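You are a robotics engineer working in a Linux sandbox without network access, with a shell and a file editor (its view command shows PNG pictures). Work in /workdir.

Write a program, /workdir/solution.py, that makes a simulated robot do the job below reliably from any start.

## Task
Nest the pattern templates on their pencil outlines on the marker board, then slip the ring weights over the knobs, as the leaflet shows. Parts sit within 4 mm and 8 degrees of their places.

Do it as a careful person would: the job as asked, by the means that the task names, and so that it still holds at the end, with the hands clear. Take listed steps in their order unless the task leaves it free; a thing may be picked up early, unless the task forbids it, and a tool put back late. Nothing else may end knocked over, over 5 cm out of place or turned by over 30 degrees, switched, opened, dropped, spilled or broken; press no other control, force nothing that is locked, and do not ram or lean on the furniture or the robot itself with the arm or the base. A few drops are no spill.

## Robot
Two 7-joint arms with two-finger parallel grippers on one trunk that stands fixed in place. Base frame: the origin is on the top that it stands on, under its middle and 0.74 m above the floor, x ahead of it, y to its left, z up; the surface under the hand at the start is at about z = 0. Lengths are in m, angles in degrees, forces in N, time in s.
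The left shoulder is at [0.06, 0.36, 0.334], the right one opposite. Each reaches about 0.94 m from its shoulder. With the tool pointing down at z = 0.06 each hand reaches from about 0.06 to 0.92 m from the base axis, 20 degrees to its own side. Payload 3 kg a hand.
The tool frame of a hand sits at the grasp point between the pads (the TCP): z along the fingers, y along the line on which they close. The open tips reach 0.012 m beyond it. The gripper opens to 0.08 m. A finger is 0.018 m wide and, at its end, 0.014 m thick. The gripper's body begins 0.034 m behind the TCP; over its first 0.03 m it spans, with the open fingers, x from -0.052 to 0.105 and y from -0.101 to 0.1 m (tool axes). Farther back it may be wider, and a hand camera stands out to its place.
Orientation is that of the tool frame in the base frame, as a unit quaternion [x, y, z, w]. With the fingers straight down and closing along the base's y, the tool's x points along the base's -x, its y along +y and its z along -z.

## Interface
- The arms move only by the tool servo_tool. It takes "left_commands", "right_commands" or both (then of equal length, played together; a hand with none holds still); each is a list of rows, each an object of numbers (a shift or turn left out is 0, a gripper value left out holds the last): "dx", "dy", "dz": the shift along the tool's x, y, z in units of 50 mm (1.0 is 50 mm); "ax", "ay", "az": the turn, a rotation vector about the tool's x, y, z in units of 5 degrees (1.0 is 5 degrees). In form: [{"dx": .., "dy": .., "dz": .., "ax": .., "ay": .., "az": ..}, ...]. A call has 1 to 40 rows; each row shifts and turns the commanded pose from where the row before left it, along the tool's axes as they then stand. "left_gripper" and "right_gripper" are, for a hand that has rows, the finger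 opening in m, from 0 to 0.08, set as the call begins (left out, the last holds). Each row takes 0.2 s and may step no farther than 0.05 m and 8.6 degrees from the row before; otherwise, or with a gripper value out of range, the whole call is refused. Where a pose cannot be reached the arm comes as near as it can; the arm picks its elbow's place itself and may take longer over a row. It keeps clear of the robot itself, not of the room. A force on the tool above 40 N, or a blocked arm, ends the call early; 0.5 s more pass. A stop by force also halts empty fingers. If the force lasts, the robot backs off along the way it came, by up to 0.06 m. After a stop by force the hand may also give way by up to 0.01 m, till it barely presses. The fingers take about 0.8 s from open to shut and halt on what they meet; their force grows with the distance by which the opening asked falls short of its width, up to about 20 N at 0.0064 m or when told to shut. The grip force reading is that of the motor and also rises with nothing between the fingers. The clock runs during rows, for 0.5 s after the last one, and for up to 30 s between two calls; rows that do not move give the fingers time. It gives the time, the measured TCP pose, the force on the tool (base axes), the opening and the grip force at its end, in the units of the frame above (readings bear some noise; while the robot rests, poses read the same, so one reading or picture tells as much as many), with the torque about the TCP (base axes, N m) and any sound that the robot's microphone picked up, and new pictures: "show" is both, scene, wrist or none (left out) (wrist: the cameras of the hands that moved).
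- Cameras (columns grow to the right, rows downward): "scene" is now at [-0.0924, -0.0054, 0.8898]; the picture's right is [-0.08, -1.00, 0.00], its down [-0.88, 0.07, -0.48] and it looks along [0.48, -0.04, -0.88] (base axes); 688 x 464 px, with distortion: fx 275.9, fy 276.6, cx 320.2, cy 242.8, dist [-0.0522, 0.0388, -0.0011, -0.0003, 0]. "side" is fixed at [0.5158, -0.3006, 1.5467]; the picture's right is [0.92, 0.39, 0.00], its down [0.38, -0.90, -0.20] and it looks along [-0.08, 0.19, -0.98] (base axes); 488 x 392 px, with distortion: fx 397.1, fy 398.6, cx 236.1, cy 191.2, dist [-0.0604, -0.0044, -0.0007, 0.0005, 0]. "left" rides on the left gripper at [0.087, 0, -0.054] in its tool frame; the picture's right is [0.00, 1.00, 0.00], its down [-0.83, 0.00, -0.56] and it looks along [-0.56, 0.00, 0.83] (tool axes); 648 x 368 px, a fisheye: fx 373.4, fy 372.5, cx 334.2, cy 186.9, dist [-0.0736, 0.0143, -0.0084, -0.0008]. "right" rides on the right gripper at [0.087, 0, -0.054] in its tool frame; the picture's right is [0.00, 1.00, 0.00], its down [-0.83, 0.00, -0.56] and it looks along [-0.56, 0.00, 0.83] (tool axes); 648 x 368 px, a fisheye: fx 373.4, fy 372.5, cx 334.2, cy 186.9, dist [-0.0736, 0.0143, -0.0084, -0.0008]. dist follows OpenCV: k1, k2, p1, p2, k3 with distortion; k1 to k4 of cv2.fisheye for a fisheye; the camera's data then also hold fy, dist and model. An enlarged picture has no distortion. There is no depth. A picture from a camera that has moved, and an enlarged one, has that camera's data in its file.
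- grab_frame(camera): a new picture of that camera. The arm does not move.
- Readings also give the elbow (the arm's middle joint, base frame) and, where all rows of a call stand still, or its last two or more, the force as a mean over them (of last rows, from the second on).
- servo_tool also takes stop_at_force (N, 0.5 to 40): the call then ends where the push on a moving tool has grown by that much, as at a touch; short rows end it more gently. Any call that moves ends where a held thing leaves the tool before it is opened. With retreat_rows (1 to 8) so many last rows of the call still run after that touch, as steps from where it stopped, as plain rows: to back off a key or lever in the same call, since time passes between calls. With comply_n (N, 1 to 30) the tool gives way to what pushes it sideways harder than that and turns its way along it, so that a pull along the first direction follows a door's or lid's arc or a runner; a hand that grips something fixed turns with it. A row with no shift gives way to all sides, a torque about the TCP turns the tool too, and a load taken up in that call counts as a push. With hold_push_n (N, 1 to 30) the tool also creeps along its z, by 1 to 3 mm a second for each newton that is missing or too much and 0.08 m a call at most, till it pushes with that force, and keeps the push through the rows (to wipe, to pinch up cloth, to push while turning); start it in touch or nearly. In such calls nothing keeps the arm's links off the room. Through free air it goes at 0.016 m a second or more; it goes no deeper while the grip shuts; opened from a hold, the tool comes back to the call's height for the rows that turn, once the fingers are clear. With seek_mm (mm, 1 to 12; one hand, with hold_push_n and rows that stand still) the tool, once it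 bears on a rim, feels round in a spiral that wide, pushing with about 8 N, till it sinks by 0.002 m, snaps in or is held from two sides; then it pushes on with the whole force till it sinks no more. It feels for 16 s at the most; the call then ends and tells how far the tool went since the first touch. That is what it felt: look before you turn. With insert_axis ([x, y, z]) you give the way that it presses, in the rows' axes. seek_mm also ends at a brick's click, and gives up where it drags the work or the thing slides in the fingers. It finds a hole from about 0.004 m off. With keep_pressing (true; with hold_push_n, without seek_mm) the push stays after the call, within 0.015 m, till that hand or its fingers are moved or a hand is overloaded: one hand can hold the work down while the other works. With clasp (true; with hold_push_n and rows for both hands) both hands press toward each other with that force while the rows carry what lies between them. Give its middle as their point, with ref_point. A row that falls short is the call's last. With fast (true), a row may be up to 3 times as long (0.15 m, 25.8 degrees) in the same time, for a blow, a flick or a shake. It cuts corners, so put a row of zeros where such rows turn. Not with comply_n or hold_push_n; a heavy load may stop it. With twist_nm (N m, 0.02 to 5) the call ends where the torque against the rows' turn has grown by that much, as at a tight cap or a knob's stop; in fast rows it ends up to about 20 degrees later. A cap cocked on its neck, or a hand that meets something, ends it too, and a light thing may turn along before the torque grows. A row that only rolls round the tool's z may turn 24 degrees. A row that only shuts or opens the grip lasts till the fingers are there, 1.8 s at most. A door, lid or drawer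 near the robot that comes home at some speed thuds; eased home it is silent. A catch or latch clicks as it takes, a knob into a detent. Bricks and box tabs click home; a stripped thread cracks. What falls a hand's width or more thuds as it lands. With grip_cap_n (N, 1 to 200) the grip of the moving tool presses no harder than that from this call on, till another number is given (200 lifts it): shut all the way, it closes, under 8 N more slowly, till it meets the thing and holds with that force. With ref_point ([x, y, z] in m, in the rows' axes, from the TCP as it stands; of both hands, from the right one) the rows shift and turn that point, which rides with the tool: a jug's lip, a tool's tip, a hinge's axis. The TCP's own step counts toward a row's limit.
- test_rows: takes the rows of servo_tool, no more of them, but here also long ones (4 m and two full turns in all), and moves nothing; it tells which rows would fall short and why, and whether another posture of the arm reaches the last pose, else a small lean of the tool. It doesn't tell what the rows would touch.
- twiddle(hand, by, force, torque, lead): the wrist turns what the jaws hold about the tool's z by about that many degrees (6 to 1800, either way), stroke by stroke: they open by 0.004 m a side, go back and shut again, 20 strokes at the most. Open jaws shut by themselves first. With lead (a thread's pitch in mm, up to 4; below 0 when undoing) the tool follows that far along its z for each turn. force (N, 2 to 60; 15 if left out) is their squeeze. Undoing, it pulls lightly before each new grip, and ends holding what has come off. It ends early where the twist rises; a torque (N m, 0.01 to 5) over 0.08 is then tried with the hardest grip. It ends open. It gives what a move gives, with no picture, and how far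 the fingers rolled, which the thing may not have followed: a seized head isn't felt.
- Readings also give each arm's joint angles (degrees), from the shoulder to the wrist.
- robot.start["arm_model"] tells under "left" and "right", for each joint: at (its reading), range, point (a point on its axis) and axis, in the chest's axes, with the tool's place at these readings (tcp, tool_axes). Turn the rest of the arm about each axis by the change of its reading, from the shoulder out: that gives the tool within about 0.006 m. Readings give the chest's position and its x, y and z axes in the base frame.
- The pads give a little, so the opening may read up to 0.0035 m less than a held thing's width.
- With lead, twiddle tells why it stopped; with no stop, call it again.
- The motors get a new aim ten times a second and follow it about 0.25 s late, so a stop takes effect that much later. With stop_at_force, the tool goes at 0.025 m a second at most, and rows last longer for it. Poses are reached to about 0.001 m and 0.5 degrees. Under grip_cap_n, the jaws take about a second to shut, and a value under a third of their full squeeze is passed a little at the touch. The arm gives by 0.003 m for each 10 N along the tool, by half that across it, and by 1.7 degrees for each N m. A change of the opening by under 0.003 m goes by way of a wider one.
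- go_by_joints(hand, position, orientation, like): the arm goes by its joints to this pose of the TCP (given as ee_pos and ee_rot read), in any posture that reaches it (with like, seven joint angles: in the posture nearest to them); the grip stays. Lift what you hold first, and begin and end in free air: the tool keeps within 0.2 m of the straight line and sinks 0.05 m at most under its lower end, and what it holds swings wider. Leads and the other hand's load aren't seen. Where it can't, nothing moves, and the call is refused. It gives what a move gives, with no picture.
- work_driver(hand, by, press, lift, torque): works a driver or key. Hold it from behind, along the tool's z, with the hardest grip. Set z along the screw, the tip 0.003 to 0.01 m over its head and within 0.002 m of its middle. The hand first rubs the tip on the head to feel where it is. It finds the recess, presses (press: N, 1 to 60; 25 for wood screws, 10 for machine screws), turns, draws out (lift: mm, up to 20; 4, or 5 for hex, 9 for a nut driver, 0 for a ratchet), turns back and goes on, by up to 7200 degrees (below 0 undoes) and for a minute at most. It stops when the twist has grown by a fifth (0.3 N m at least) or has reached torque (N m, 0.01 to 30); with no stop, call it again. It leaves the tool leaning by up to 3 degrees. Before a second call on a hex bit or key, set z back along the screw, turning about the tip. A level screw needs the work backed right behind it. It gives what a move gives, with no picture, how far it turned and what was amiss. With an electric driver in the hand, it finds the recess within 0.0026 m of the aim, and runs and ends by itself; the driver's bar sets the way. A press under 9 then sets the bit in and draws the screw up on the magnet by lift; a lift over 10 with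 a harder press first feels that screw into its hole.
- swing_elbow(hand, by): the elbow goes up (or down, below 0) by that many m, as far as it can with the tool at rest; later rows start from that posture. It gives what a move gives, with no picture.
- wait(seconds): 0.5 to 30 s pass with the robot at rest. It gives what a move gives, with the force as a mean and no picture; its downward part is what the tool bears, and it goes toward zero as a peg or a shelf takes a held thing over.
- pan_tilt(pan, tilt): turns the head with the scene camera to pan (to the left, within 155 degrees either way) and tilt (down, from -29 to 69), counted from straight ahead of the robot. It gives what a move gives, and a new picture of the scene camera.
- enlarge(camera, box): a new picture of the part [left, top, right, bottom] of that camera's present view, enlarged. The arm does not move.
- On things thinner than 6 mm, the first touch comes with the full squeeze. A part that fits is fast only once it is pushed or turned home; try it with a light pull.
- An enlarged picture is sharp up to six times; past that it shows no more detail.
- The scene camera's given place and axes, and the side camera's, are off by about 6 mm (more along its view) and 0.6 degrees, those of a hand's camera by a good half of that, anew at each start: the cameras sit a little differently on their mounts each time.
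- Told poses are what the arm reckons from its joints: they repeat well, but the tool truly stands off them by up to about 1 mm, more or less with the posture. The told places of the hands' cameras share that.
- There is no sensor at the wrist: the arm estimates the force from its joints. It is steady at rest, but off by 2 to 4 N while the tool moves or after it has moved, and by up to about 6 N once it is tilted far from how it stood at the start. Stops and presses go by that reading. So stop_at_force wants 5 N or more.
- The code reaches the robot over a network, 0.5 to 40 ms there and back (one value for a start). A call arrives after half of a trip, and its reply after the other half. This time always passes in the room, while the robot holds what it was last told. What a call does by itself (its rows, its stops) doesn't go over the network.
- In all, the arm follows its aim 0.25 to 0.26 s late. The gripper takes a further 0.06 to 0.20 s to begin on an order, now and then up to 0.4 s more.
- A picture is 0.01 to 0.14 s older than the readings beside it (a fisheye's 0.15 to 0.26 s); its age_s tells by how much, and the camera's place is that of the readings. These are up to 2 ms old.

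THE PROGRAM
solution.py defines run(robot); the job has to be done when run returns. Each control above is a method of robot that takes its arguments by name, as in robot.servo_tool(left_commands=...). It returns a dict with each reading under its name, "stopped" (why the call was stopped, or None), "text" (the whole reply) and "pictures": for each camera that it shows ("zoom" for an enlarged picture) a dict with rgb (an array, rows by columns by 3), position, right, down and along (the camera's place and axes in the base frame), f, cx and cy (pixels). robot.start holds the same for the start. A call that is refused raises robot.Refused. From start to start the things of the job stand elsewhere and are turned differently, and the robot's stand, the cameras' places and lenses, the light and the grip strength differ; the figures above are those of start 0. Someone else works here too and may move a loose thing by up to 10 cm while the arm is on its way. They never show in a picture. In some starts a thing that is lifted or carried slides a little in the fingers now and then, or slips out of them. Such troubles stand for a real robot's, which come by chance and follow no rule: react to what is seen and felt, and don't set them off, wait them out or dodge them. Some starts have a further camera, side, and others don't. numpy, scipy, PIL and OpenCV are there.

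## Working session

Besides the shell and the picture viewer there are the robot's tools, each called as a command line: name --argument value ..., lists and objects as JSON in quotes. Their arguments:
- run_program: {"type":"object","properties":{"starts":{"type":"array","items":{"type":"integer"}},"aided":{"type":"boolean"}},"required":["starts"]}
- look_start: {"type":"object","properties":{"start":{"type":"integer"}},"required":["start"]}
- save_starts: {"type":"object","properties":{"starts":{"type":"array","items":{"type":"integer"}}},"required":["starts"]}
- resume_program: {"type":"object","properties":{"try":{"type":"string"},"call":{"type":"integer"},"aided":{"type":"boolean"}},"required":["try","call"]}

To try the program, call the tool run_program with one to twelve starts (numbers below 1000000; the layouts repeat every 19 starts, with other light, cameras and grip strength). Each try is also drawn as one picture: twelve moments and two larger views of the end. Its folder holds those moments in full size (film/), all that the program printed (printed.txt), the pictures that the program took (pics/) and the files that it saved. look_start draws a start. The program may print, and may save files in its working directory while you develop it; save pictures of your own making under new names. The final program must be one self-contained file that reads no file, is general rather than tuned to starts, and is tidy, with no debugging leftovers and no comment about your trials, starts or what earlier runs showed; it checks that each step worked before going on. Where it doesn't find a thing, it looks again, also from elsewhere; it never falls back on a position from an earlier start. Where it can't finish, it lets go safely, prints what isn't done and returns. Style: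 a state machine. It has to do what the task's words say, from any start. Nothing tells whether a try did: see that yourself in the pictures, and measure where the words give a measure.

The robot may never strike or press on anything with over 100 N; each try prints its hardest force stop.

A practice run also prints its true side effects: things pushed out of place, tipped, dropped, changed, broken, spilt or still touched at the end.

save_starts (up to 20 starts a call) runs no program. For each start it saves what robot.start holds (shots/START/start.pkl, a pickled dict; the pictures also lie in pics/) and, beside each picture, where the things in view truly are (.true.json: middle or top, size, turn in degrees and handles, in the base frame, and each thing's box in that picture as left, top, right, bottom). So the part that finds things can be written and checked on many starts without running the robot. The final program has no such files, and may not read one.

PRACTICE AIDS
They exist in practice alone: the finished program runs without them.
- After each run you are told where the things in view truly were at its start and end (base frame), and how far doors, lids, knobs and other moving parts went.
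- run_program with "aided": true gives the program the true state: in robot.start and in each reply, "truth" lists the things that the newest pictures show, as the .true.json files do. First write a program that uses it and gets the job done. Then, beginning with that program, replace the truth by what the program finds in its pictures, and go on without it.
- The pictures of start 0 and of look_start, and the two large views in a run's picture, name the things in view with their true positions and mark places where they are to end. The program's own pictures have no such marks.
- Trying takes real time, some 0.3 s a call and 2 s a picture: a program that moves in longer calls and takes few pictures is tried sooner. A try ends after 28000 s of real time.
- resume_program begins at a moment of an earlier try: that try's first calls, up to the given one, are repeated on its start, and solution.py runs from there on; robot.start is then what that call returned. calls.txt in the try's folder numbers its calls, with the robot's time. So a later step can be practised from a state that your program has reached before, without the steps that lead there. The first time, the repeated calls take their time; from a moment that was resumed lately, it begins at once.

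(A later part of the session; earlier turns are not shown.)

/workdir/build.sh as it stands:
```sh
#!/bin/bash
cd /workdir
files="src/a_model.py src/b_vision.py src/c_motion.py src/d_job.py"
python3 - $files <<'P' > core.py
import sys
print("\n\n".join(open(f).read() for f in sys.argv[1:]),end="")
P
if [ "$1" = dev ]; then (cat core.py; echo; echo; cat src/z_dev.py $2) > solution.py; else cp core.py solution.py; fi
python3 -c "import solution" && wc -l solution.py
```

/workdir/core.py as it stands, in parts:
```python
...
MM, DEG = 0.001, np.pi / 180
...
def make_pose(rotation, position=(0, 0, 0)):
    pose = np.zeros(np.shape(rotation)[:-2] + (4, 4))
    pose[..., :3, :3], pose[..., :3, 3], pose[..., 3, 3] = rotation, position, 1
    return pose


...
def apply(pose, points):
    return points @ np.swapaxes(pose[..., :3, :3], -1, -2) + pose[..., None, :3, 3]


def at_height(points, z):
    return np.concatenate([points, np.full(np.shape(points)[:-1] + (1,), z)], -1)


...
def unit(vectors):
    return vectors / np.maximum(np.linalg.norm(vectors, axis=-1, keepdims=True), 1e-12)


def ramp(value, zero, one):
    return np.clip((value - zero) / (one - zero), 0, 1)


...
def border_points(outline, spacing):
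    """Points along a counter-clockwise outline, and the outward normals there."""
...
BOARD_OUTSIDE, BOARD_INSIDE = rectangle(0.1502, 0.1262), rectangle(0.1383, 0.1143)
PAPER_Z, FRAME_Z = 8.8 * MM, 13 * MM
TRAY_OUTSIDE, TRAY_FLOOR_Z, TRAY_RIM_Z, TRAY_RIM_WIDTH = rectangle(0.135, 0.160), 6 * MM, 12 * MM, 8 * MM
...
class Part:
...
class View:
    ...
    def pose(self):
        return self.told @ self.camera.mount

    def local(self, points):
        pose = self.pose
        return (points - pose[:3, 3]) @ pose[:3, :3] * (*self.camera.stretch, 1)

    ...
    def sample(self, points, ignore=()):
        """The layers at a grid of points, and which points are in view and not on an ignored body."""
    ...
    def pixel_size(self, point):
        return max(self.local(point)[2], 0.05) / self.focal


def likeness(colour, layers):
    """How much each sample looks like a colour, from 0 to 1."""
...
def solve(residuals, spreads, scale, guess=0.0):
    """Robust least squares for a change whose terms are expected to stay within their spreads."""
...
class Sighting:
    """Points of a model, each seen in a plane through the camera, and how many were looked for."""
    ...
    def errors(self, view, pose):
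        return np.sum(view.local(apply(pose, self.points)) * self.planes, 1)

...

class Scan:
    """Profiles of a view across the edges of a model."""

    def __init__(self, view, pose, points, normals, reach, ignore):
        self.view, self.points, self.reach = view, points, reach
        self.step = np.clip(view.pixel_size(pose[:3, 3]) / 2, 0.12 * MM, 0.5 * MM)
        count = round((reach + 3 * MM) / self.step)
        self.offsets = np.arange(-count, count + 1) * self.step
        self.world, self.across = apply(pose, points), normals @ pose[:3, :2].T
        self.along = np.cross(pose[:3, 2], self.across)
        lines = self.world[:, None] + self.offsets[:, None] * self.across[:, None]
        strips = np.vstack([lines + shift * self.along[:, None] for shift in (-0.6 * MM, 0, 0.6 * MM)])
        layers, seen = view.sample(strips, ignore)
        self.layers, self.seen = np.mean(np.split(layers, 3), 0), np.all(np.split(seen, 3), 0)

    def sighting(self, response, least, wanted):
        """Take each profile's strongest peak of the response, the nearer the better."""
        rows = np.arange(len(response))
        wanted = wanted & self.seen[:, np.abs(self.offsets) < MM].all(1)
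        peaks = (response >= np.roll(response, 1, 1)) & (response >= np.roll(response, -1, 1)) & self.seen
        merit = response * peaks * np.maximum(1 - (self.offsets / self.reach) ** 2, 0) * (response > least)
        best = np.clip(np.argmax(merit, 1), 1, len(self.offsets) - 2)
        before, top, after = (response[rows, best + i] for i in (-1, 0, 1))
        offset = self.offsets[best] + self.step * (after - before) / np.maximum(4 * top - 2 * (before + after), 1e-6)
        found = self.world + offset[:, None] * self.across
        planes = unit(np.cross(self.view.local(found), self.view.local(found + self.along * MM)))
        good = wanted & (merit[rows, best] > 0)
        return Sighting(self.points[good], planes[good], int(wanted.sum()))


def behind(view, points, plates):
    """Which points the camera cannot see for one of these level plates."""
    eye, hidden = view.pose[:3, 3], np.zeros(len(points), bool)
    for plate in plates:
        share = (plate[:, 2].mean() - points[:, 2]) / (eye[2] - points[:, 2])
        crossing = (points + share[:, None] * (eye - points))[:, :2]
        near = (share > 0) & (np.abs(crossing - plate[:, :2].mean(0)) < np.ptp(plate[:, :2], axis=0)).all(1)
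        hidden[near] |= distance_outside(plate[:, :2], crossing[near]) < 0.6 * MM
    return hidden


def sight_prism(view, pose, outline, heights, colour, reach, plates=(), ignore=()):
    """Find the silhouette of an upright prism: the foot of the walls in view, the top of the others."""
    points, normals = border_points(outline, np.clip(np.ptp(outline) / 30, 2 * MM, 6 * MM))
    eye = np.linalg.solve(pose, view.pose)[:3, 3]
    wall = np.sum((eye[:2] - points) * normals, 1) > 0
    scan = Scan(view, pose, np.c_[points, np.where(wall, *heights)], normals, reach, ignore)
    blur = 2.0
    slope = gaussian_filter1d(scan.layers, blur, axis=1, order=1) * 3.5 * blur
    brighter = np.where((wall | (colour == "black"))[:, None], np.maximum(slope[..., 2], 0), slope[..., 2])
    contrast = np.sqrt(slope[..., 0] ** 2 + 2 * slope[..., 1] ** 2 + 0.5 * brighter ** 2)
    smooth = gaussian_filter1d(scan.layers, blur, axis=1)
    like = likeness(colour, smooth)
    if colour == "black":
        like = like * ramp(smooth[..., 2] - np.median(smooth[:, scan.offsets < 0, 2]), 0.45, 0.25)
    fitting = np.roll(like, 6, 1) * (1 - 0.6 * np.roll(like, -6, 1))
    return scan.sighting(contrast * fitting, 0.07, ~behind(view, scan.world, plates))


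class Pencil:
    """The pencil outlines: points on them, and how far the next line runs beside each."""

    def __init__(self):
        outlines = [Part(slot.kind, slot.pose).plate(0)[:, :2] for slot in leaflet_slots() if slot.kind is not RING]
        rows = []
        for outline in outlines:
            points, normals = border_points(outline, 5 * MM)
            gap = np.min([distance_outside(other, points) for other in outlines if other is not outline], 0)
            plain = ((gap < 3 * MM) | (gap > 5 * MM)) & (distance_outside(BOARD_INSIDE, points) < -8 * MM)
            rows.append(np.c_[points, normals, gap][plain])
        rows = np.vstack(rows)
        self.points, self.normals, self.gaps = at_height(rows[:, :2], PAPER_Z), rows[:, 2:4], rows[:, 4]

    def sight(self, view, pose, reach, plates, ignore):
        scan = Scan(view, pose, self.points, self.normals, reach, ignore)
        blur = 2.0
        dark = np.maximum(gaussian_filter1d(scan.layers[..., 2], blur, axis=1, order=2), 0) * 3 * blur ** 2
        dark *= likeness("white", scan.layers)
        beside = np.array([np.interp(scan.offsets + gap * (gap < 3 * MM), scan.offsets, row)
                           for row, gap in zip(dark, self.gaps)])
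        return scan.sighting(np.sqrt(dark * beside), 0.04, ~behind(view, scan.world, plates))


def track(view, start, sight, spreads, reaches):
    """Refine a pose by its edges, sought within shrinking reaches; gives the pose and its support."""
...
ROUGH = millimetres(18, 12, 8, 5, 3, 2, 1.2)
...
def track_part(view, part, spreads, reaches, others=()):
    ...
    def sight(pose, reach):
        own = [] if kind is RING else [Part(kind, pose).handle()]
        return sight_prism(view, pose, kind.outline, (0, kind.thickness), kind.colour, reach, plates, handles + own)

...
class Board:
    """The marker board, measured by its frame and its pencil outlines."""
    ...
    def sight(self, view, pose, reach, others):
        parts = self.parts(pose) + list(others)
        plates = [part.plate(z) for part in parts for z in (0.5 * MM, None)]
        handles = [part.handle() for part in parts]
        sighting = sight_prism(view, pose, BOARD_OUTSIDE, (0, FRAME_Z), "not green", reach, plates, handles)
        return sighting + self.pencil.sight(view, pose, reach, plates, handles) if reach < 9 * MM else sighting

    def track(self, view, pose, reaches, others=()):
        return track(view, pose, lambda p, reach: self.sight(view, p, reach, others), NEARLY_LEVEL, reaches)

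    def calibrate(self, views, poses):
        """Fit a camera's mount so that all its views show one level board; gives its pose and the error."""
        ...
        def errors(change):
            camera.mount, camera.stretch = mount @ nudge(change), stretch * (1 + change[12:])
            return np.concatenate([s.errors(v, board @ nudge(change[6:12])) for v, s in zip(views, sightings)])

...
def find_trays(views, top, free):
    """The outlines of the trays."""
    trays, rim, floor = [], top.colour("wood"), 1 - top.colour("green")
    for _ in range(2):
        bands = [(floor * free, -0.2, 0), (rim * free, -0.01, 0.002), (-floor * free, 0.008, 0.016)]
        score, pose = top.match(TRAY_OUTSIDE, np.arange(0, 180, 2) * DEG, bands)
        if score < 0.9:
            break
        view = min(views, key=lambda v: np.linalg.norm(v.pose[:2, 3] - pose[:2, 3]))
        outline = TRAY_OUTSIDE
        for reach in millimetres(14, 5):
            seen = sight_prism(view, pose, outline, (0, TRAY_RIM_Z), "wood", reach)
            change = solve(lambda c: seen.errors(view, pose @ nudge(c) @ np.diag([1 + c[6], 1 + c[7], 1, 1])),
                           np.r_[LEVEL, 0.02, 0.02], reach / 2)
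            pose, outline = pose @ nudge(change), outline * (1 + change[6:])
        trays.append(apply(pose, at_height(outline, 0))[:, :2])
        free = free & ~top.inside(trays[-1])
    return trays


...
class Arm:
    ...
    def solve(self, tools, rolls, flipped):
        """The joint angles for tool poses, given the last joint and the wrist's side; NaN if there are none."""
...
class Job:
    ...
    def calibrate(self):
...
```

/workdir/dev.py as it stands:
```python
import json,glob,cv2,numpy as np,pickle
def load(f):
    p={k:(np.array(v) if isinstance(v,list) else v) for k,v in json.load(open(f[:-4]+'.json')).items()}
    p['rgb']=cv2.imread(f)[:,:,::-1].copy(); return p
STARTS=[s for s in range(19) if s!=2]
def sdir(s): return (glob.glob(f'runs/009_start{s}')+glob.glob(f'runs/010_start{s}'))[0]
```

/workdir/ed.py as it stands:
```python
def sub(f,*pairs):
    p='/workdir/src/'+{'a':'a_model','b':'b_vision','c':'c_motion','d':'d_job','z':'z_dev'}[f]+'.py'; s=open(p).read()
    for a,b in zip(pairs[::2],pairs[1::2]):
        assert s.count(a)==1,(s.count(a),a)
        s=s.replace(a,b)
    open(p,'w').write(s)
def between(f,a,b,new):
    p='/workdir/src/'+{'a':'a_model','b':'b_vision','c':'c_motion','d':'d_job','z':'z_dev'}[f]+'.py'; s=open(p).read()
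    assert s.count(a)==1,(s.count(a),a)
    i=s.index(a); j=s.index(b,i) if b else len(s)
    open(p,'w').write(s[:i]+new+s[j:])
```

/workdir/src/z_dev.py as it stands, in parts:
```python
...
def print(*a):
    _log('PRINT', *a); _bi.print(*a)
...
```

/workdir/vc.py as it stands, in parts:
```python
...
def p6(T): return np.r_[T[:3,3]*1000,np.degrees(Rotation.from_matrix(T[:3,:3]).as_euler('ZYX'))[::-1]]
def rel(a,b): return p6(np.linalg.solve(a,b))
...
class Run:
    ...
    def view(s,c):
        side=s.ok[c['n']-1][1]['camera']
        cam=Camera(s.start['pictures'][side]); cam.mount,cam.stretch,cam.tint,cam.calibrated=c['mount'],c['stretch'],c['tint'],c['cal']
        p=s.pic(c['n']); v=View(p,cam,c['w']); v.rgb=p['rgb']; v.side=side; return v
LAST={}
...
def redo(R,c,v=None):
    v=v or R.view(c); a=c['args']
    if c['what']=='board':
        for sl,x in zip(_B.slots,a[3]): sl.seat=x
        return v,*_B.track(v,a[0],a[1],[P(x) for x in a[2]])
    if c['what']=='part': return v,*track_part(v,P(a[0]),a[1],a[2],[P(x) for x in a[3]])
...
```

View /tmp/a.png

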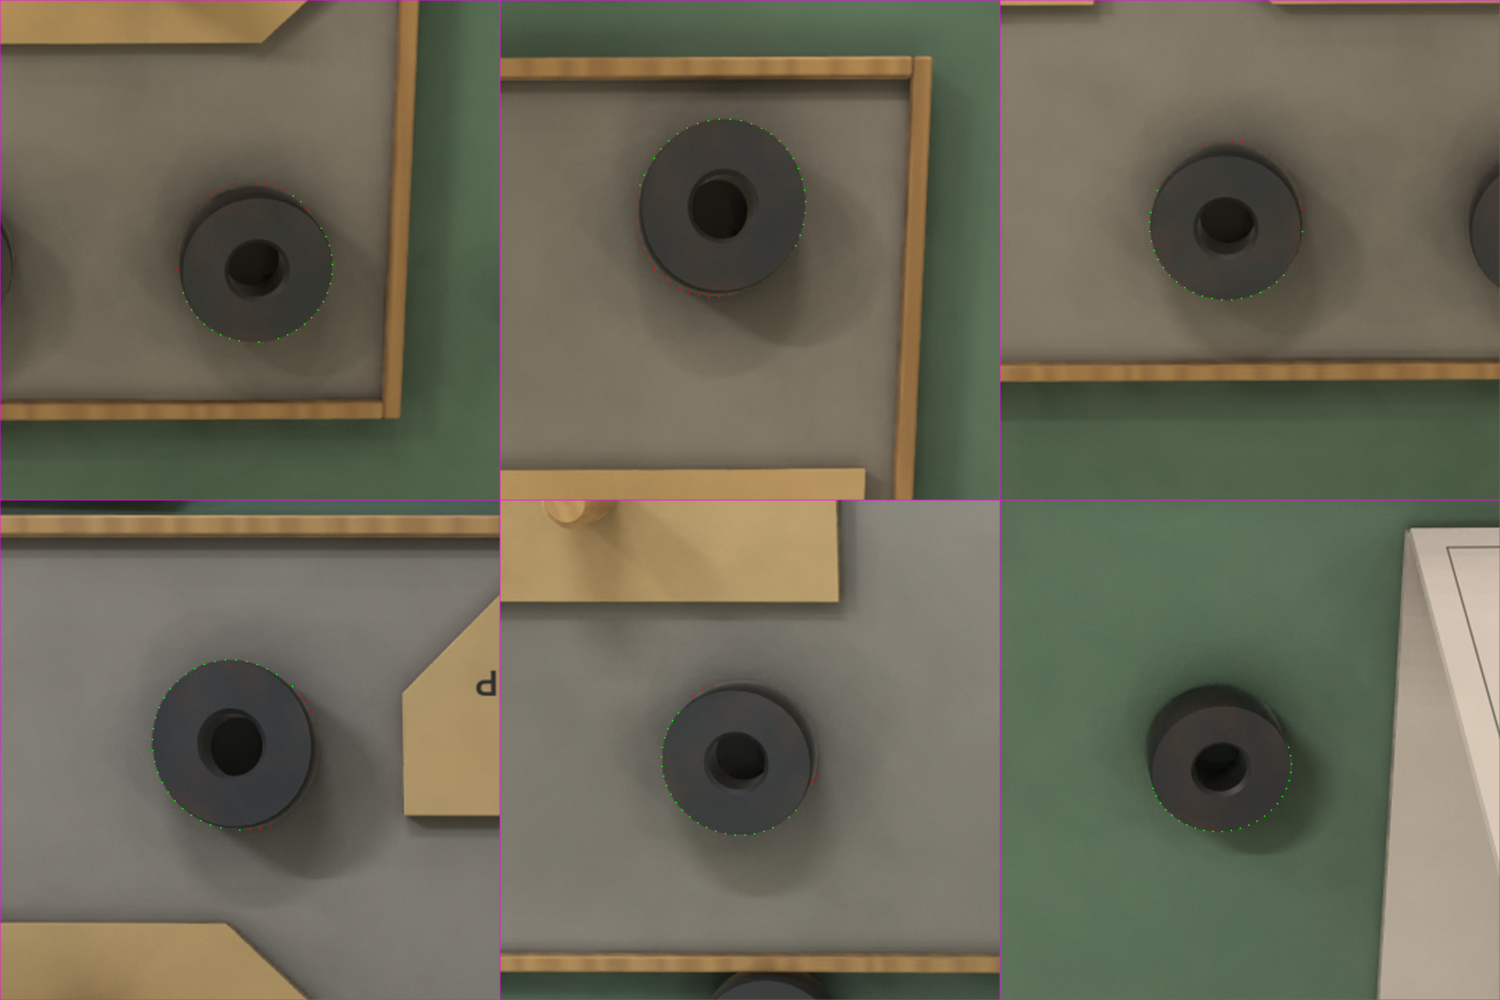

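```bash
cd /workdir && python3 t10.py 012_1 79 110 | cut -c1-150; python3 - <<'E'
from vc import *
def T(r,s): return make_pose(Rotation.from_quat(r[s+'_ee_rot']).as_matrix(),r[s+'_ee_pos'])
for d in ('012_0','012_1'):
  R=Run(d)
  for side in('left','right'):
    cs=[c for c in R.cases if c['state']=='CALIBRATE' and R.ok[c['n']-1][1]['camera']==side][:4]
    for mode in (0,1):
        vs=[R.view(c) for c in cs]
        for v,c in zip(vs,cs):
            v.camera=vs[0].camera
            if mode: v.told[:3,3]+=T(R.ok[c['n']-2][2],side)[:3,3]-v.tool[:3,3]
        B=Board(); ps=[B.track(v,c['args'][0],ROUGH)[0] for v,c in zip(vs,cs)]
        p,e=B.calibrate(vs,ps); print(d,side,mode,p6(p),round(e*1000,2),p6(vs[0].camera.mount),(vs[0].camera.stretch-1)*100)
E
```

```text
79 go_by r 107.6 [ 0.18 -0.04 -0.42  0.13 -0.36  0.03] [ 1. -2. -0.] 
80 wait r 108.6 [ 0.08 -0.16 -0.34  0.01 -0.15 -0.1 ] [ 0. -1.  0.] 
81   cam  0 [-0.87  0.41  0.46 -0.09 -0.18 -0.09] [-0.95  0.57  0.8  -0.1  -0.03  0.01]
82 servo r 111.4 [-0.14  0.03  0.39 -0.13  0.06  0.  ] [-0. -1.  0.] 11 rows [-10.11   0.27  52.39  -0.03   0.15   0.22]
83 servo r 112.7 [-0.14  0.03  0.39 -0.13  0.06  0.  ] [ 0. -1.  1.] 3 rows [-0.  0. -0.  0.  0. -0.]
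84 servo r 114.6 [ 0.1  -0.66  0.44 -0.02  0.07  0.01] [ 2. -0. -2.] 7 rows [ 11.2    0.11 -51.8    0.     0.    -0.  ]
85 go_by r 116.0 [ 0.25 -0.13 -0.15 -0.06  0.24  0.08] [-1. -1. -0.] 
86 wait r 117.0 [-0.01 -0.48 -0.11 -0.17  0.23  0.07] [-0. -0.  1.] 
87   cam  0 [-1.    0.1   0.67 -0.12  0.16  0.07] [-0.99  0.58  0.78  0.05 -0.07 -0.  ]
88 servo r 119.1 [ 0.36  0.15  0.21  0.05 -0.08 -0.24] [ 0.  0. -1.] 5 rows [-7.66 -2.51 33.91 -0.1  -1.43 -0.47]
89 wait r 120.1 [ 0.3   0.24 -0.11  0.05 -0.08 -0.24] [ 0.  0. -1.] 
90   cam  0 [-0.71  0.57  0.86  0.03 -0.13 -0.23] [-1.02  0.33  0.97 -0.02 -0.05  0.01]
91 servo r 120.9 [ 0.38  0.37  0.32 -0.17  0.12 -0.28] [ 0.  0. -0.] 1 rows [-1.32 -1.31  1.87  0.61 -0.06  0.66]
92 servo r 122.6 [-0.52  0.52 -2.79 -0.18  0.34 -0.08] [ 0. -2.  6.] 6 rows [-1.96 -0.1   9.39  0.22 -0.2   0.04]
93 wait r 123.6 [-0.57  0.72 -2.7  -0.17  0.23 -0.08] [ 1. -1.  6.] 
94   cam  0 [-1.41  0.99 -1.83 -0.25  0.33 -0.15] [-0.84  0.26  0.87 -0.08  0.1  -0.08]
95 servo r 124.4 [-0.12  0.21  0.34 -0.17  0.12  0.04] [0. 0. 1.] 1 rows [ 0.56 -0.02 -2.95  0.    0.    0.  ]
96 servo r 125.1 [-0.19  0.08 -0.16 -0.15 -0.1   0.08] [ 0.  1. -1.] 1 rows [ 1.71  2.1  -2.47  0.19 -0.23 -0.59]
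97 servo r 126.6 [ 0.22  0.25 -0.77 -0.37 -0.34  0.21] [ 1. -0.  2.] 5 rows [-0.47  0.15  3.44 -0.02  0.22 -0.04]
98 wait r 127.6 [ 0.24  0.35 -0.97 -0.24 -0.33  0.1 ] [ 1. -0.  0.] 
99   cam  0 [-0.74  0.67  0.02 -0.23 -0.3   0.14] [-0.97  0.31  1.    0.01  0.03  0.03]
100 servo r 128.5 [ 0.18 -0.04 -0.17 -0.13 -0.32  0.11] [1. 0. 0.] 1 rows [ 0.53 -0.02 -2.95 -0.    0.   -0.  ]
101 servo r 129.4 [ 0.13  0.24 -0.16  0.13 -0.07  0.3 ] [-1. -0.  1.] 2 rows [-2.39 -0.52  0.05 -0.67  1.68 -0.27]
102 servo r 130.9 [-0.37  0.3  -1.26  0.13 -0.08 -0.1 ] [-1. -2.  2.] 5 rows [-0.58 -0.28  2.92 -0.26 -0.25 -0.2 ]
103 wait r 131.9 [-0.39  0.3  -1.16  0.02 -0.09 -0.11] [-1. -2.  2.] 
104   cam  0 [-1.23  0.69 -0.33  0.06 -0.04 -0.2 ] [-0.83  0.39  0.83  0.04  0.05 -0.09]
105 servo r 132.9 [-0.31  0.03 -0.29  0.13  0.03 -0.21] [-0. -2. -1.] 2 rows [ 1.53  0.04 -7.27  0.    0.    0.  ]
106 servo r 133.8 [-0.41  0.28 -0.59 -0.28  0.1  -0.2 ] [-0. -0. -1.] 2 rows [-3.19 -1.32 -1.24 -1.42  2.53 -0.5 ]
107 servo r 135.5 [-0.27  0.85 -3.18  0.28 -0.44 -0.06] [-2.  0.  9.] 6 rows [-2.41 -0.6   9.95  0.42 -0.06 -0.01]
108 wait r 136.5 [-0.5   0.91 -3.13  0.27 -0.44  0.05] [-1.  1.  8.] 
109   cam  0 [-1.43  1.19 -2.19  0.2  -0.4  -0.04] [-0.92  0.29  0.95 -0.07  0.04 -0.1 ]
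110 servo r 137.6 [-0.3   0.13  0.07 -0.    0.    0.01] [ 1. -0. -0.] 2 rows [ 1.2   0.1  -4.82  0.    0.   -0.  ]
012_0 left 0 [333.24  10.36  -0.     0.    -0.   165.72] 0.04 [-0.42 -4.1   5.96  0.14  0.31 -0.03] [0.1  0.07]
012_0 left 1 [333.62  10.54   0.    -0.    -0.   165.62] 0.05 [-0.19 -4.62  6.18 -0.04  0.27  0.06] [0.08 0.2 ]
012_0 right 0 [333.89   9.68   0.    -0.    -0.   165.1 ] 0.05 [-3.4   2.35 -2.78 -0.36  0.09 -0.12] [0.02 0.03]
012_0 right 1 [334.54  10.65   0.    -0.    -0.   164.93] 0.06 [-2.86  2.12 -1.99 -0.38 -0.02  0.03] [-0.06  0.03]
012_1 left 0 [355.54 -89.75   0.    -0.     0.   -89.85] 0.07 [ 0.83  0.52 -2.25 -0.16  0.07 -0.15] [0.1 0.2]
012_1 left 1 [355.17 -89.87   0.    -0.     0.   -89.89] 0.05 [ 0.94  1.36 -1.95 -0.04  0.03 -0.12] [0.02 0.03]
012_1 right 0 [356.16 -88.77  -0.    -0.     0.   -89.91] 0.05 [ 0.55  5.25  2.57  0.03 -0.14 -0.01] [-0.11 -0.15]
012_1 right 1 [354.88 -89.34   0.    -0.     0.   -90.37] 0.04 [ 1.14  4.11  3.38 -0.03 -0.27  0.43] [-0.08 -0.1 ]
```

```bash
cd /workdir && python3 - <<'E'
from ed import *
between('b','class Scan:','def behind(','''class Scan:
    """Profiles of a view across the edges of a model."""
    BLUR = 2.0

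    def __init__(self, view, pose, points, normals, reach, ignore):
        self.view, self.points, self.reach = view, points, reach
        self.step = np.clip(view.pixel_size(pose[:3, 3]) / 2, 0.12 * MM, 0.5 * MM)
        count = round((reach + 3 * MM) / self.step)
        self.offsets = np.arange(-count, count + 1) * self.step
        self.world, self.across = apply(pose, points), normals @ pose[:3, :2].T
        self.along = np.cross(pose[:3, 2], self.across)
        lines = self.world[:, None] + self.offsets[:, None] * self.across[:, None]
        strips = np.vstack([lines + shift * self.along[:, None] for shift in (-0.6 * MM, 0, 0.6 * MM)])
        layers, seen = view.sample(strips, ignore)
        self.layers, self.seen = np.mean(np.split(layers, 3), 0), np.all(np.split(seen, 3), 0)
        self.smooth = gaussian_filter1d(self.layers, self.BLUR, axis=1)

    def contrast(self, darkening=True):
        """The strength of the edge at each sample; a step to a darker shade counts only where asked."""
        slope = gaussian_filter1d(self.layers, self.BLUR, axis=1, order=1) * 3.5 * self.BLUR
        shade = slope[..., 2] * (np.reshape(darkening, (-1, 1)) | (slope[..., 2] > 0))
        return np.sqrt(slope[..., 0] ** 2 + 2 * slope[..., 1] ** 2 + 0.5 * shade ** 2)

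    def sighting(self, response, least, plates):
        """Take each profile's strongest peak of the response, the nearer the better."""
        rows = np.arange(len(response))
        wanted = self.seen[:, np.abs(self.offsets) < MM].all(1) & ~behind(self.view, self.world, plates)
        peaks = (response >= np.roll(response, 1, 1)) & (response >= np.roll(response, -1, 1)) & self.seen
        merit = response * peaks * np.maximum(1 - (self.offsets / self.reach) ** 2, 0) * (response > least)
        best = np.clip(np.argmax(merit, 1), 1, len(self.offsets) - 2)
        before, top, after = (response[rows, best + i] for i in (-1, 0, 1))
        offset = self.offsets[best] + self.step * (after - before) / np.maximum(4 * top - 2 * (before + after), 1e-6)
        found = self.world + offset[:, None] * self.across
        planes = unit(np.cross(self.view.local(found), self.view.local(found + self.along * MM)))
        good = wanted & (merit[rows, best] > 0)
        return Sighting(self.points[good], planes[good], int(wanted.sum()))


def inward(profiles, samples=6):
    """For each sample of the profiles, the value that lies so many samples farther in."""
    return np.roll(profiles, samples, 1)


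''')
between('b','def sight_prism(','class Pencil:','''def edge_points(view, pose, outline):
    """Points along an outline, the normals there, and how wide a wall of unit height looks from the camera."""
    points, normals = border_points(outline, np.clip(np.ptp(outline) / 30, 2 * MM, 6 * MM))
    eye = np.linalg.solve(pose, view.pose)[:3, 3]
    return points, normals, np.sum((eye[:2] - points) * normals, 1) / eye[2]


def sight_rim(view, pose, outline, height, colour, reach, plates=(), ignore=()):
    """Find the silhouette of a frame or tray: the foot of the walls in view, the top of the others."""
    points, normals, walls = edge_points(view, pose, outline)
    scan = Scan(view, pose, np.c_[points, height * (walls < 0)], normals, reach, ignore)
    like = likeness(colour, scan.smooth)
    return scan.sighting(scan.contrast(walls < 0) * inward(like) * (1 - 0.6 * inward(like, -6)), 0.07, plates)


def sight_part(view, pose, part, reach, plates, ignore):
    """Find where a part's face ends and, as a lit wall may look the same, where its walls end."""
    kind = part.kind
    points, normals, walls = edge_points(view, pose @ part.pose, kind.outline)
    top, foot = (Scan(view, pose, apply(part.pose, at_height(points, z)), normals @ part.pose[:2, :2].T, reach, ignore)
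                 for z in (kind.thickness, 0))
    within = (top.offsets < -MM) & top.seen & (likeness(kind.colour, top.smooth) > 0.5)
    if not within.any():
        return top.sighting(0.0 * within, 1, plates)
    paint = np.median(top.smooth[within], 0)
    spread = np.array([0.12 + 0.2 * abs(paint[0]), 0.07 + 0.03 * abs(paint[0]), 0.45])
    face = ramp(np.linalg.norm((top.smooth - paint) / spread, axis=-1), 1.3, 0.7)
    top_hue, foot_hue = (ramp(np.linalg.norm(((scan.smooth - paint) / spread)[..., :2], axis=-1), 1.5, 0.7)
                         for scan in (top, foot))
    wall = ramp(walls * kind.thickness / top.step, 3, 8)[:, None]
    response = (top.contrast() * (1 - 0.5 * inward(face, -6)) * (1 - wall * (1 - inward(top_hue, -4)))
                + 0.5 * wall * foot.contrast(False) * inward(foot_hue, 4) * (1 - 0.6 * inward(foot_hue, -6)))
    return top.sighting(response * np.minimum(inward(face), inward(face, round(2.5 * MM / top.step))), 0.04, plates)


''')
sub('b','0.04, ~behind(view, scan.world, plates))','0.04, plates)',
'return sight_prism(view, pose, kind.outline, (0, kind.thickness), kind.colour, reach, plates, handles + own)','return sight_part(view, pose, Part(kind, np.eye(4)), reach, plates, handles + own)',
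'sight_prism(view, pose, BOARD_OUTSIDE, (0, FRAME_Z),','sight_rim(view, pose, BOARD_OUTSIDE, FRAME_Z,',
'sight_prism(view, pose, outline, (0, TRAY_RIM_Z),','sight_rim(view, pose, outline, TRAY_RIM_Z,')
E
./build.sh && cat > tall.py <<'E'
# redo all part cases and compare with the recorded results
from vc import *
for d in sys.argv[1:]:
    R=Run(d); best={}
    for c in R.cases:
        if c['what']=='part':
            v,p,s=redo(R,c); a=c['args']
            best.setdefault((c['n'],a[0][0]),[]).append((s,a[-1],rel(a[-2],p),c['state']))
    for k,l in best.items():
        l.sort(key=lambda x:-x[1]); print(d,k[0],k[1][:6],l[0][3][:5],'old',[round(float(x[1]),2) for x in l],'new',[round(float(x[0]),2) for x in l],l[0][2])
E
python3 tall.py 012_0 012_1
```

```text
1494 solution.py
012_0 48 pocket FIND_ old [0.97, 0.47] new [1.0, 0.47] [ 0.13  0.04 -0.    0.    0.    0.02]
012_0 50 pocket FIND_ old [0.63, 0.25] new [1.0, 0.47] [-0.49 -0.03  0.    0.    0.    0.  ]
012_0 52 pocket FIND_ old [1.0, 0.47] new [1.0, 0.47] [ 0.01  0.11  0.   -0.   -0.    0.03]
012_0 54 pocket FIND_ old [0.96, 0.47] new [1.0, 0.47] [ 0.02 -0.08 -0.   -0.   -0.    0.06]
012_0 56 ring w FIND_ old [0.56] new [0.69] [-0.08  0.01  0.    0.    0.   -0.  ]
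012_0 58 ring w FIND_ old [0.54] new [0.83] [-0.   -0.08 -0.   -0.   -0.    0.  ]
012_0 60 ring w FIND_ old [0.48] new [0.67] [-0.02 -0.04 -0.    0.    0.    0.  ]
012_0 64 cuff FIND_ old [1.0, 0.82] new [1.0, 0.82] [ 0.04 -0.06  0.    0.    0.   -0.  ]
012_0 66 sleeve FIND_ old [0.92, 0.74] new [0.89, 0.74] [ 0.01  0.09 -0.   -0.   -0.   -0.01]
012_0 68 zip gu FIND_ old [0.92, 0.22] new [0.92, 0.19] [ 0.05  0.03  0.   -0.    0.    0.  ]
012_0 70 placke FIND_ old [1.0, 0.75] new [0.97, 0.75] [ 0.06 -0.04  0.    0.    0.    0.02]
012_0 72 diamon FIND_ old [1.0] new [1.0] [-0.23 -0.2   0.    0.   -0.   -0.03]
012_0 74 vent g FIND_ old [0.95, 0.03] new [0.8, 0.1] [ 0.06  0.21 -0.    0.   -0.   -0.15]
012_0 76 vent g FIND_ old [1.0, 0.08] new [0.92, 0.05] [ 0.21  0.01  0.    0.    0.   -0.02]
012_0 80 pocket APPRO old [1.0, 0.45] new [1.0, 0.45] [ 0.02  0.06  0.   -0.   -0.    0.04]
012_0 87 pocket SET_D old [0.97] new [1.0] [-0.    0.09  0.04 -0.16  0.08 -0.13]
012_0 90 pocket SET_D old [1.0] new [1.0] [ 0.01 -0.01 -0.03 -0.06  0.02 -0.05]
012_0 94 pocket SET_D old [0.95] new [1.0] [-0.09  0.82  0.22 -0.35 -0.17 -0.12]
012_0 99 pocket SET_D old [1.0] new [1.0] [-0.11  0.45  0.04 -0.28  0.   -0.53]
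012_0 104 pocket SET_D old [0.93] new [1.0] [-0.31  1.27  0.3  -0.47 -0.28 -0.59]
012_0 108 pocket RELEA old [0.96] new [0.96] [ 0.09  0.34  0.   -0.    0.    0.2 ]
012_0 115 pocket APPRO old [1.0, 0.5] new [1.0, 0.5] [-0.01 -0.05  0.    0.    0.   -0.04]
012_0 121 pocket SET_D old [0.87] new [0.94] [ 0.03 -0.01 -0.07 -0.23  0.21  0.01]
012_0 124 pocket SET_D old [0.94] new [0.98] [ 0.02 -0.06 -0.1   0.22  0.11  0.06]
012_0 128 pocket SET_D old [1.0] new [1.0] [ 0.06 -0.09 -0.14  0.03  0.32  0.11]
012_0 133 pocket SET_D old [1.0] new [0.98] [ 0.27  0.01 -0.15  0.03  0.36  0.16]
012_0 138 pocket SET_D old [0.87] new [0.98] [-0.67  0.18  0.35  0.6  -1.6  -0.39]
012_0 142 pocket RELEA old [0.74] new [0.86] [ 0.22  0.44  0.    0.   -0.    0.49]
012_0 147 vent g APPRO old [1.0, 0.0] new [0.85, 0.0] [ 0.07  0.03  0.   -0.   -0.   -0.03]
012_0 154 vent g SET_D old [0.97] new [0.78] [ 0.2  -0.07  0.21 -0.04 -0.15  0.05]
012_0 170 vent g FIND_ old [0.94, 0.0] new [0.78, 0.1] [ 0.96 -1.27 -0.   -0.    0.    2.33]
012_0 172 ring w FIND_ old [0.46] new [0.65] [-0.07 -0.1   0.    0.    0.   -0.  ]
012_0 174 ring w FIND_ old [0.52] new [0.83] [ 0.01 -0.08 -0.   -0.   -0.    0.  ]
012_0 176 ring w FIND_ old [0.5] new [0.73] [-0.04  0.    0.    0.    0.   -0.  ]
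012_0 182 vent g APPRO old [1.0, 0.11] new [0.93, 0.0] [-0.12  0.28  0.   -0.    0.   -0.03]
012_0 188 vent g SET_D old [1.0] new [0.85] [-0.02  0.62 -0.01  0.12 -0.03 -0.18]
012_0 191 vent g SET_D old [1.0] new [0.9] [ 0.01  0.67 -0.01  0.08 -0.02 -0.22]
012_0 195 vent g SET_D old [0.91] new [0.9] [-0.16 -0.25 -0.02  0.17 -0.04  0.14]
012_0 199 vent g RELEA old [0.95] new [0.91] [-0.34 -0.13 -0.    0.   -0.   -0.47]
012_1 48 pocket FIND_ old [0.87, 0.35] new [1.0, 0.47] [-0.19 -0.13  0.    0.   -0.    0.04]
012_1 50 pocket FIND_ old [1.0, 0.47] new [1.0, 0.47] [ 0.11  0.04 -0.    0.    0.    0.03]
012_1 52 pocket FIND_ old [0.75, 0.34] new [1.0, 0.47] [ 0.12 -0.24 -0.   -0.   -0.    0.28]
012_1 54 pocket FIND_ old [1.0, 0.47] new [1.0, 0.47] [-0.07 -0.07 -0.   -0.   -0.    0.04]
012_1 56 ring w FIND_ old [0.62] new [0.71] [-0.03 -0.02 -0.    0.   -0.    0.  ]
012_1 58 ring w FIND_ old [0.5] new [0.75] [-0.02 -0.05 -0.    0.    0.    0.  ]
012_1 62 cuff FIND_ old [1.0, 0.82] new [1.0, 0.82] [ 0.03 -0.06  0.    0.    0.   -0.02]
012_1 64 sleeve FIND_ old [0.88, 0.75] new [0.54, 0.39] [-0.74 -0.75 -0.    0.    0.   -0.26]
012_1 66 zip gu FIND_ old [1.0, 0.19] new [1.0, 0.18] [-0.   -0.02  0.    0.    0.   -0.  ]
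012_1 68 placke FIND_ old [1.0, 0.73] new [0.97, 0.68] [ 0.06 -0.23  0.    0.    0.    0.14]
012_1 70 diamon FIND_ old [0.96] new [0.74] [ 0.31  0.1  -0.    0.    0.   -0.2 ]
012_1 72 vent g FIND_ old [0.95, 0.12] new [0.81, 0.09] [ 0.08 -0.04 -0.   -0.   -0.   -0.78]
012_1 74 vent g FIND_ old [0.98, 0.06] new [0.95, 0.05] [-0.11 -0.13  0.   -0.   -0.   -0.11]
012_1 76 ring w FIND_ old [0.52] new [0.79] [ 0.45  0.21 -0.   -0.    0.    0.  ]
012_1 81 pocket APPRO old [1.0, 0.46] new [1.0, 0.46] [-0.01 -0.01 -0.   -0.    0.   -0.02]
012_1 87 pocket SET_D old [0.97] new [0.98] [ 0.02  0.   -0.    0.05  0.03 -0.01]
012_1 90 pocket SET_D old [0.88] new [0.98] [-2.03 -1.35 -2.65 -1.59  0.08 -0.04]
012_1 94 pocket SET_D old [1.0] new [1.0] [ 0.04  0.28  0.11 -0.29  0.07 -0.06]
012_1 99 pocket SET_D old [0.98] new [1.0] [-0.22 -1.03 -0.37  1.   -0.16 -0.26]
012_1 104 pocket SET_D old [0.81] new [1.0] [-0.71 -4.36 -1.97  3.92 -0.99  0.26]
012_1 109 pocket SET_D old [0.7] new [1.0] [-1.11 -9.05 -5.36  4.8  -1.79 -1.5 ]
```

```bash
cd /workdir && python3 vc.py 012_0 104 154 191 56 170 012_1 64 70 109 76
```

```text
104 part 1.0 59 59 [420.14  73.48   8.99  -0.33   0.18 -15.14]
104 board 0.51 144 282 [333.26   9.64   0.34   0.11  -0.15 165.71]
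154 part 0.78 19 23 [472.16  27.71  52.7    0.28  -0.2  -14.48]
154 board 0.97 65 67 [333.53  10.44   0.03   0.05  -0.08 165.05]
191 part 0.9 19 21 [470.08  27.74  19.01  -0.07   0.01 -15.11]
191 board 1.0 27 27 [333.73   9.85  -0.45  -0.    -0.   165.09]
56 part 0.69 48 48 [451.92 458.69   6.     0.     0.     0.  ]
170 part 0.78 47 54 [469.04  28.85   8.8   -0.     0.   -15.59]
64 part 0.54 84 84 [ 458.04 -520.85    6.      0.     -0.    -90.18]
70 part 0.74 69 69 [ 168.05 -206.95    0.      0.      0.      9.72]
109 part 1.0 58 58 [280.13 -21.06   8.71   0.54  -0.    88.13]
109 board 1.0 96 96 [356.58 -88.98  -0.25   0.06  -0.11 -89.95]
76 part 0.79 48 48 [ 598.27 -365.24   -0.     -0.      0.      0.  ]
```

View /tmp/a.png

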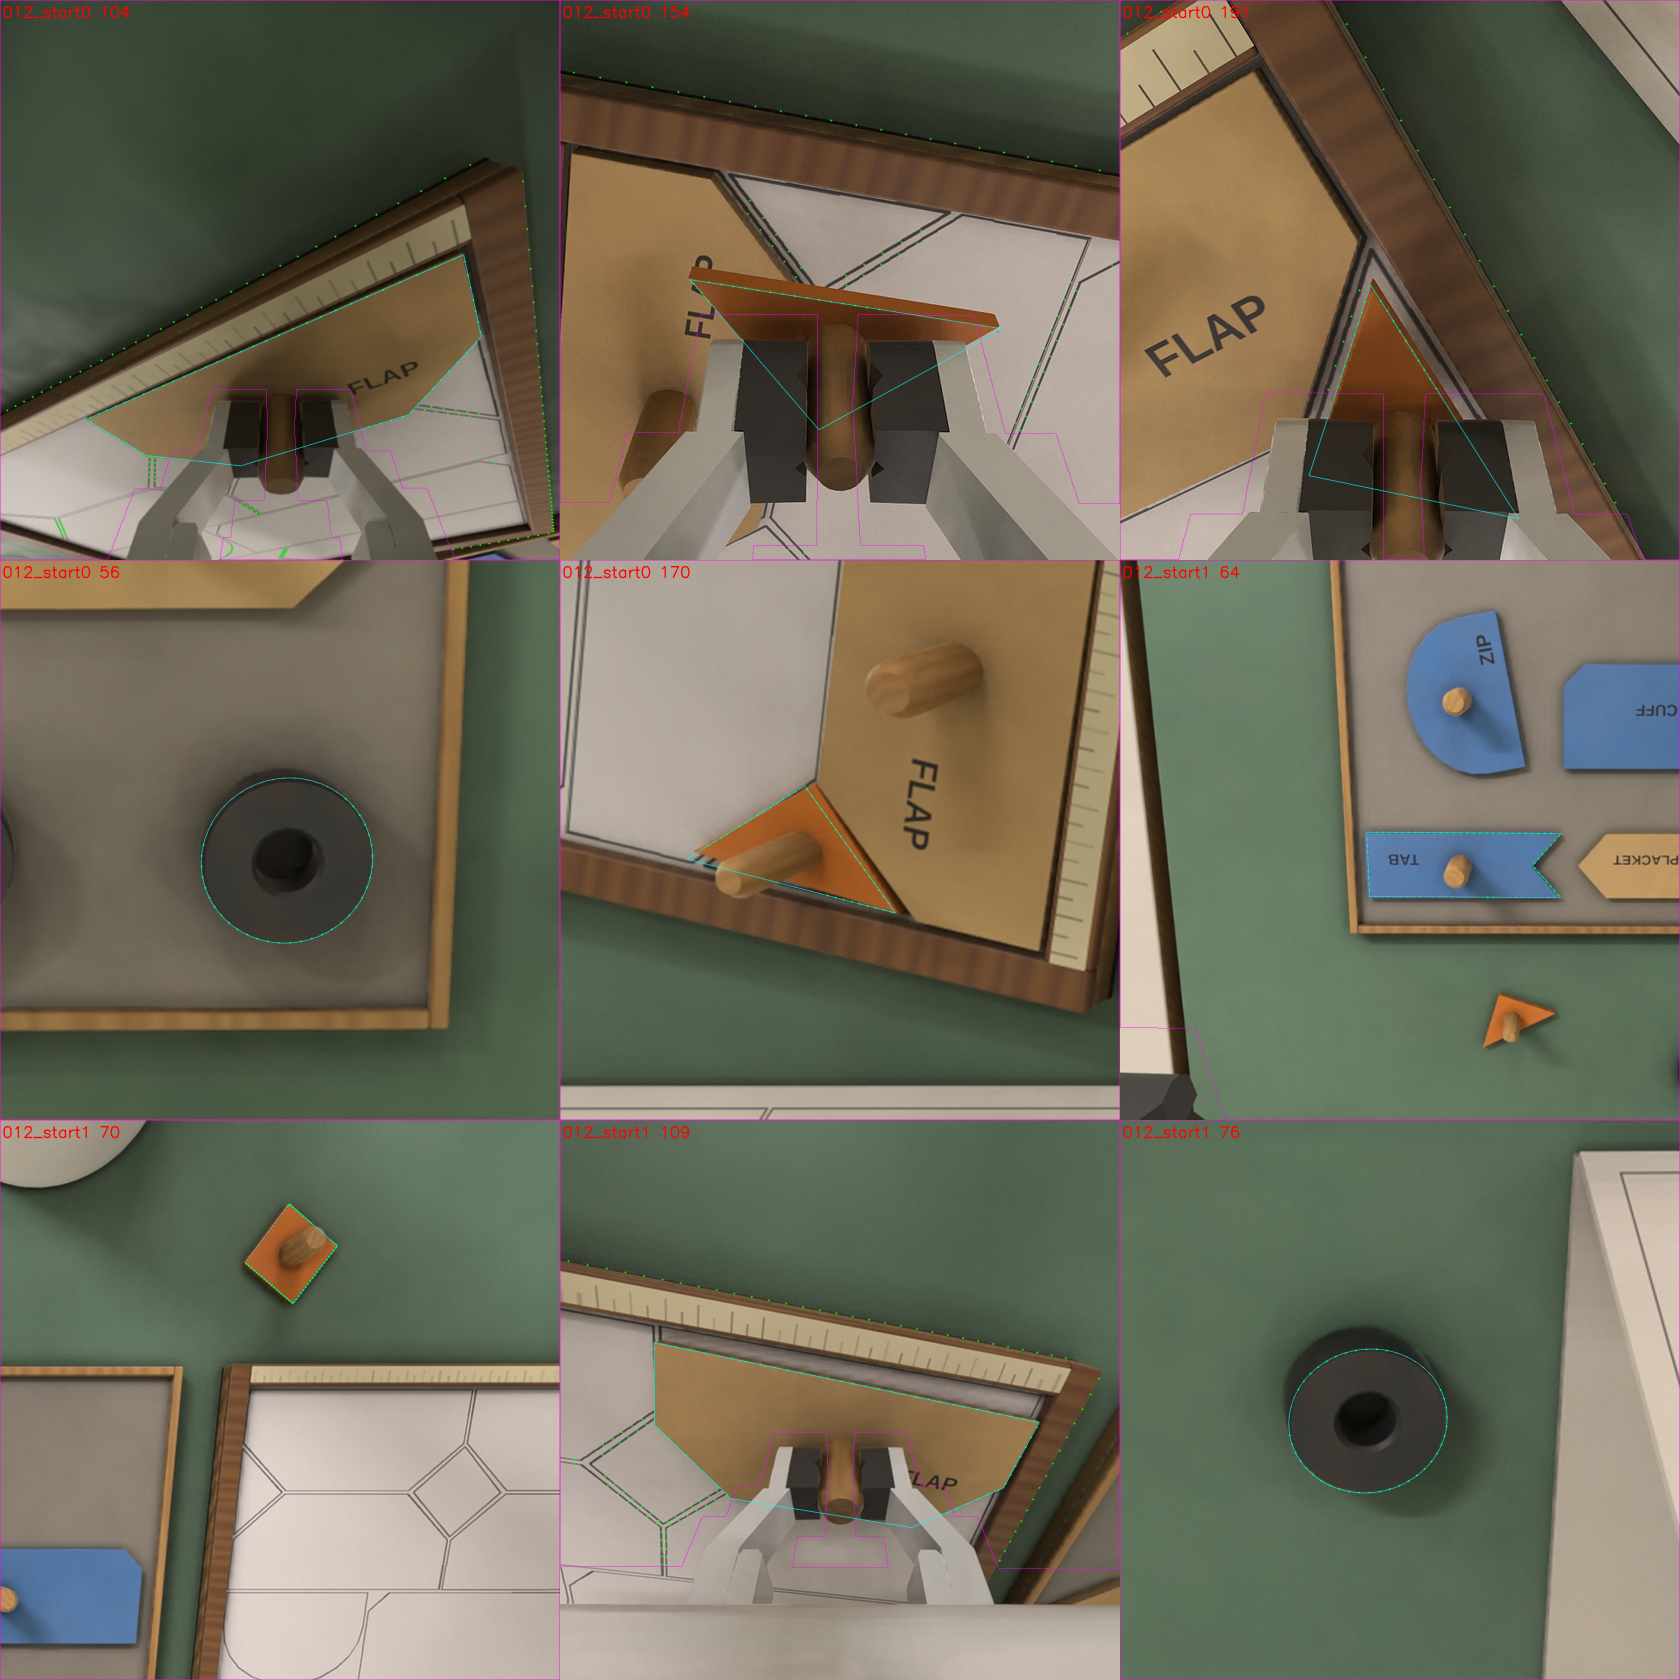

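```bash
cd /workdir && cat > tres.py <<'E'
from vc import *
OFF={}
_s=Scan.sighting
for a in sys.argv[1:]:
    if '_' in a: R=Run(a); continue
    cs=sorted([c for c in R.cases if c['n']==int(a) and c['what']=='part'],key=lambda c:-c['args'][-1]); c=cs[0]
    v,p,sup=redo(R,c); s=LAST['s']; e=s.errors(v,p)
    s2=Sighting(s.points*(1.01,1.01,1),s.planes,0); sg=np.sign(s2.errors(v,p)-e)
    print(a,c['args'][0][0],round(sup,2),'px',round(v.pixel_size(p[:3,3])*1000,2),'f',round(v.focal),'mean',(-e*sg).mean().round(5)*1000,np.round(-e*sg*1e4).astype(int)[::2])
E
python3 tres.py 012_0 56 58 154 191 74 48 012_1 64 70 76 81 109
```

```text
56 ring weight 0.69 px 0.22 f 2417 mean -0.29 [ -2   1   0   0   0  -1  -2   0   0   0  -9  -9 -10 -10 -11 -10 -10   4   0  -1  -1  -1   0   0]
58 ring weight 0.83 px 0.2 f 2417 mean -0.16 [-8 -2 -2 -3 -2 -1  0  0  0  0  0  0  0 -1 -1 -1 -1 -1  0  0  1 -9 -1]
154 vent gusset 0.78 px 0.15 f 768 mean -0.05 [0 0 0 0 0 0 0 0 0 1]
191 vent gusset 0.9 px 0.15 f 779 mean 0.0 [ 0  0  0  0  0  0  0  0 -1  1]
74 vent gusset 0.8 px 0.47 f 1017 mean 0.32 [ 3  1  1  1  1  1  1  2  2 12  3  3  3  3 12 11  9  9  4  1  1  2  2  2  1  2  2  2  2  1]
48 pocket flap 1.0 px 0.49 f 1021 mean 0.12000000000000001 [ 1  1  1  1  1  1  1  1  1  2  1  2  1  1  1  2  2 -1  1  0  2  1  2  1  2  1  1  0  1  1  2  1  0  1  1  2  0  1  1  1]
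64 sleeve tab 0.54 px 0.52 f 1011 mean 0.53 [10 11 11 10 10  9  8  8  8  5  7  7  7  6  6  5 -1  0 -1  1  0  0 10  4  4  3  3  3  3  2  2  2  1  1  0  0  0 14 14 13 12 12]
70 diamond gusset 0.74 px 0.51 f 911 mean 0.41 [ 0  1  1  2  2  2  2  2  1 -3  0  0  1  1  1  0 12 13 14 13 13 13 13 13 14 -2  0  0  0  0  0  1  1  1 -2]
76 ring weight 0.79 px 0.23 f 2417 mean -0.41 [ -3  -3  -3  -3  -4  -4   0  -5 -10  -8  -7  -4  -4  -3  -4  -4  -3  -7  -9  -1  -3  -4  -3  -2]
81 pocket flap 1.0 px 0.3 f 526 mean 0.04 [-1  0  0  0  0  0  0  1  1  1  1  1  0  0  0  0  0  0  0  2  1  1  1  0  0  0  0  0  0  0  1  1  1  0  0  0  0]
109 pocket flap 1.0 px 0.34 f 322 mean -0.01 [-1  0  0  0  0  0  0  0  0  0  0  0  0  0  0  3 -1 -1  0  0  0  0  0 -1  0  1  0  0  0]
```

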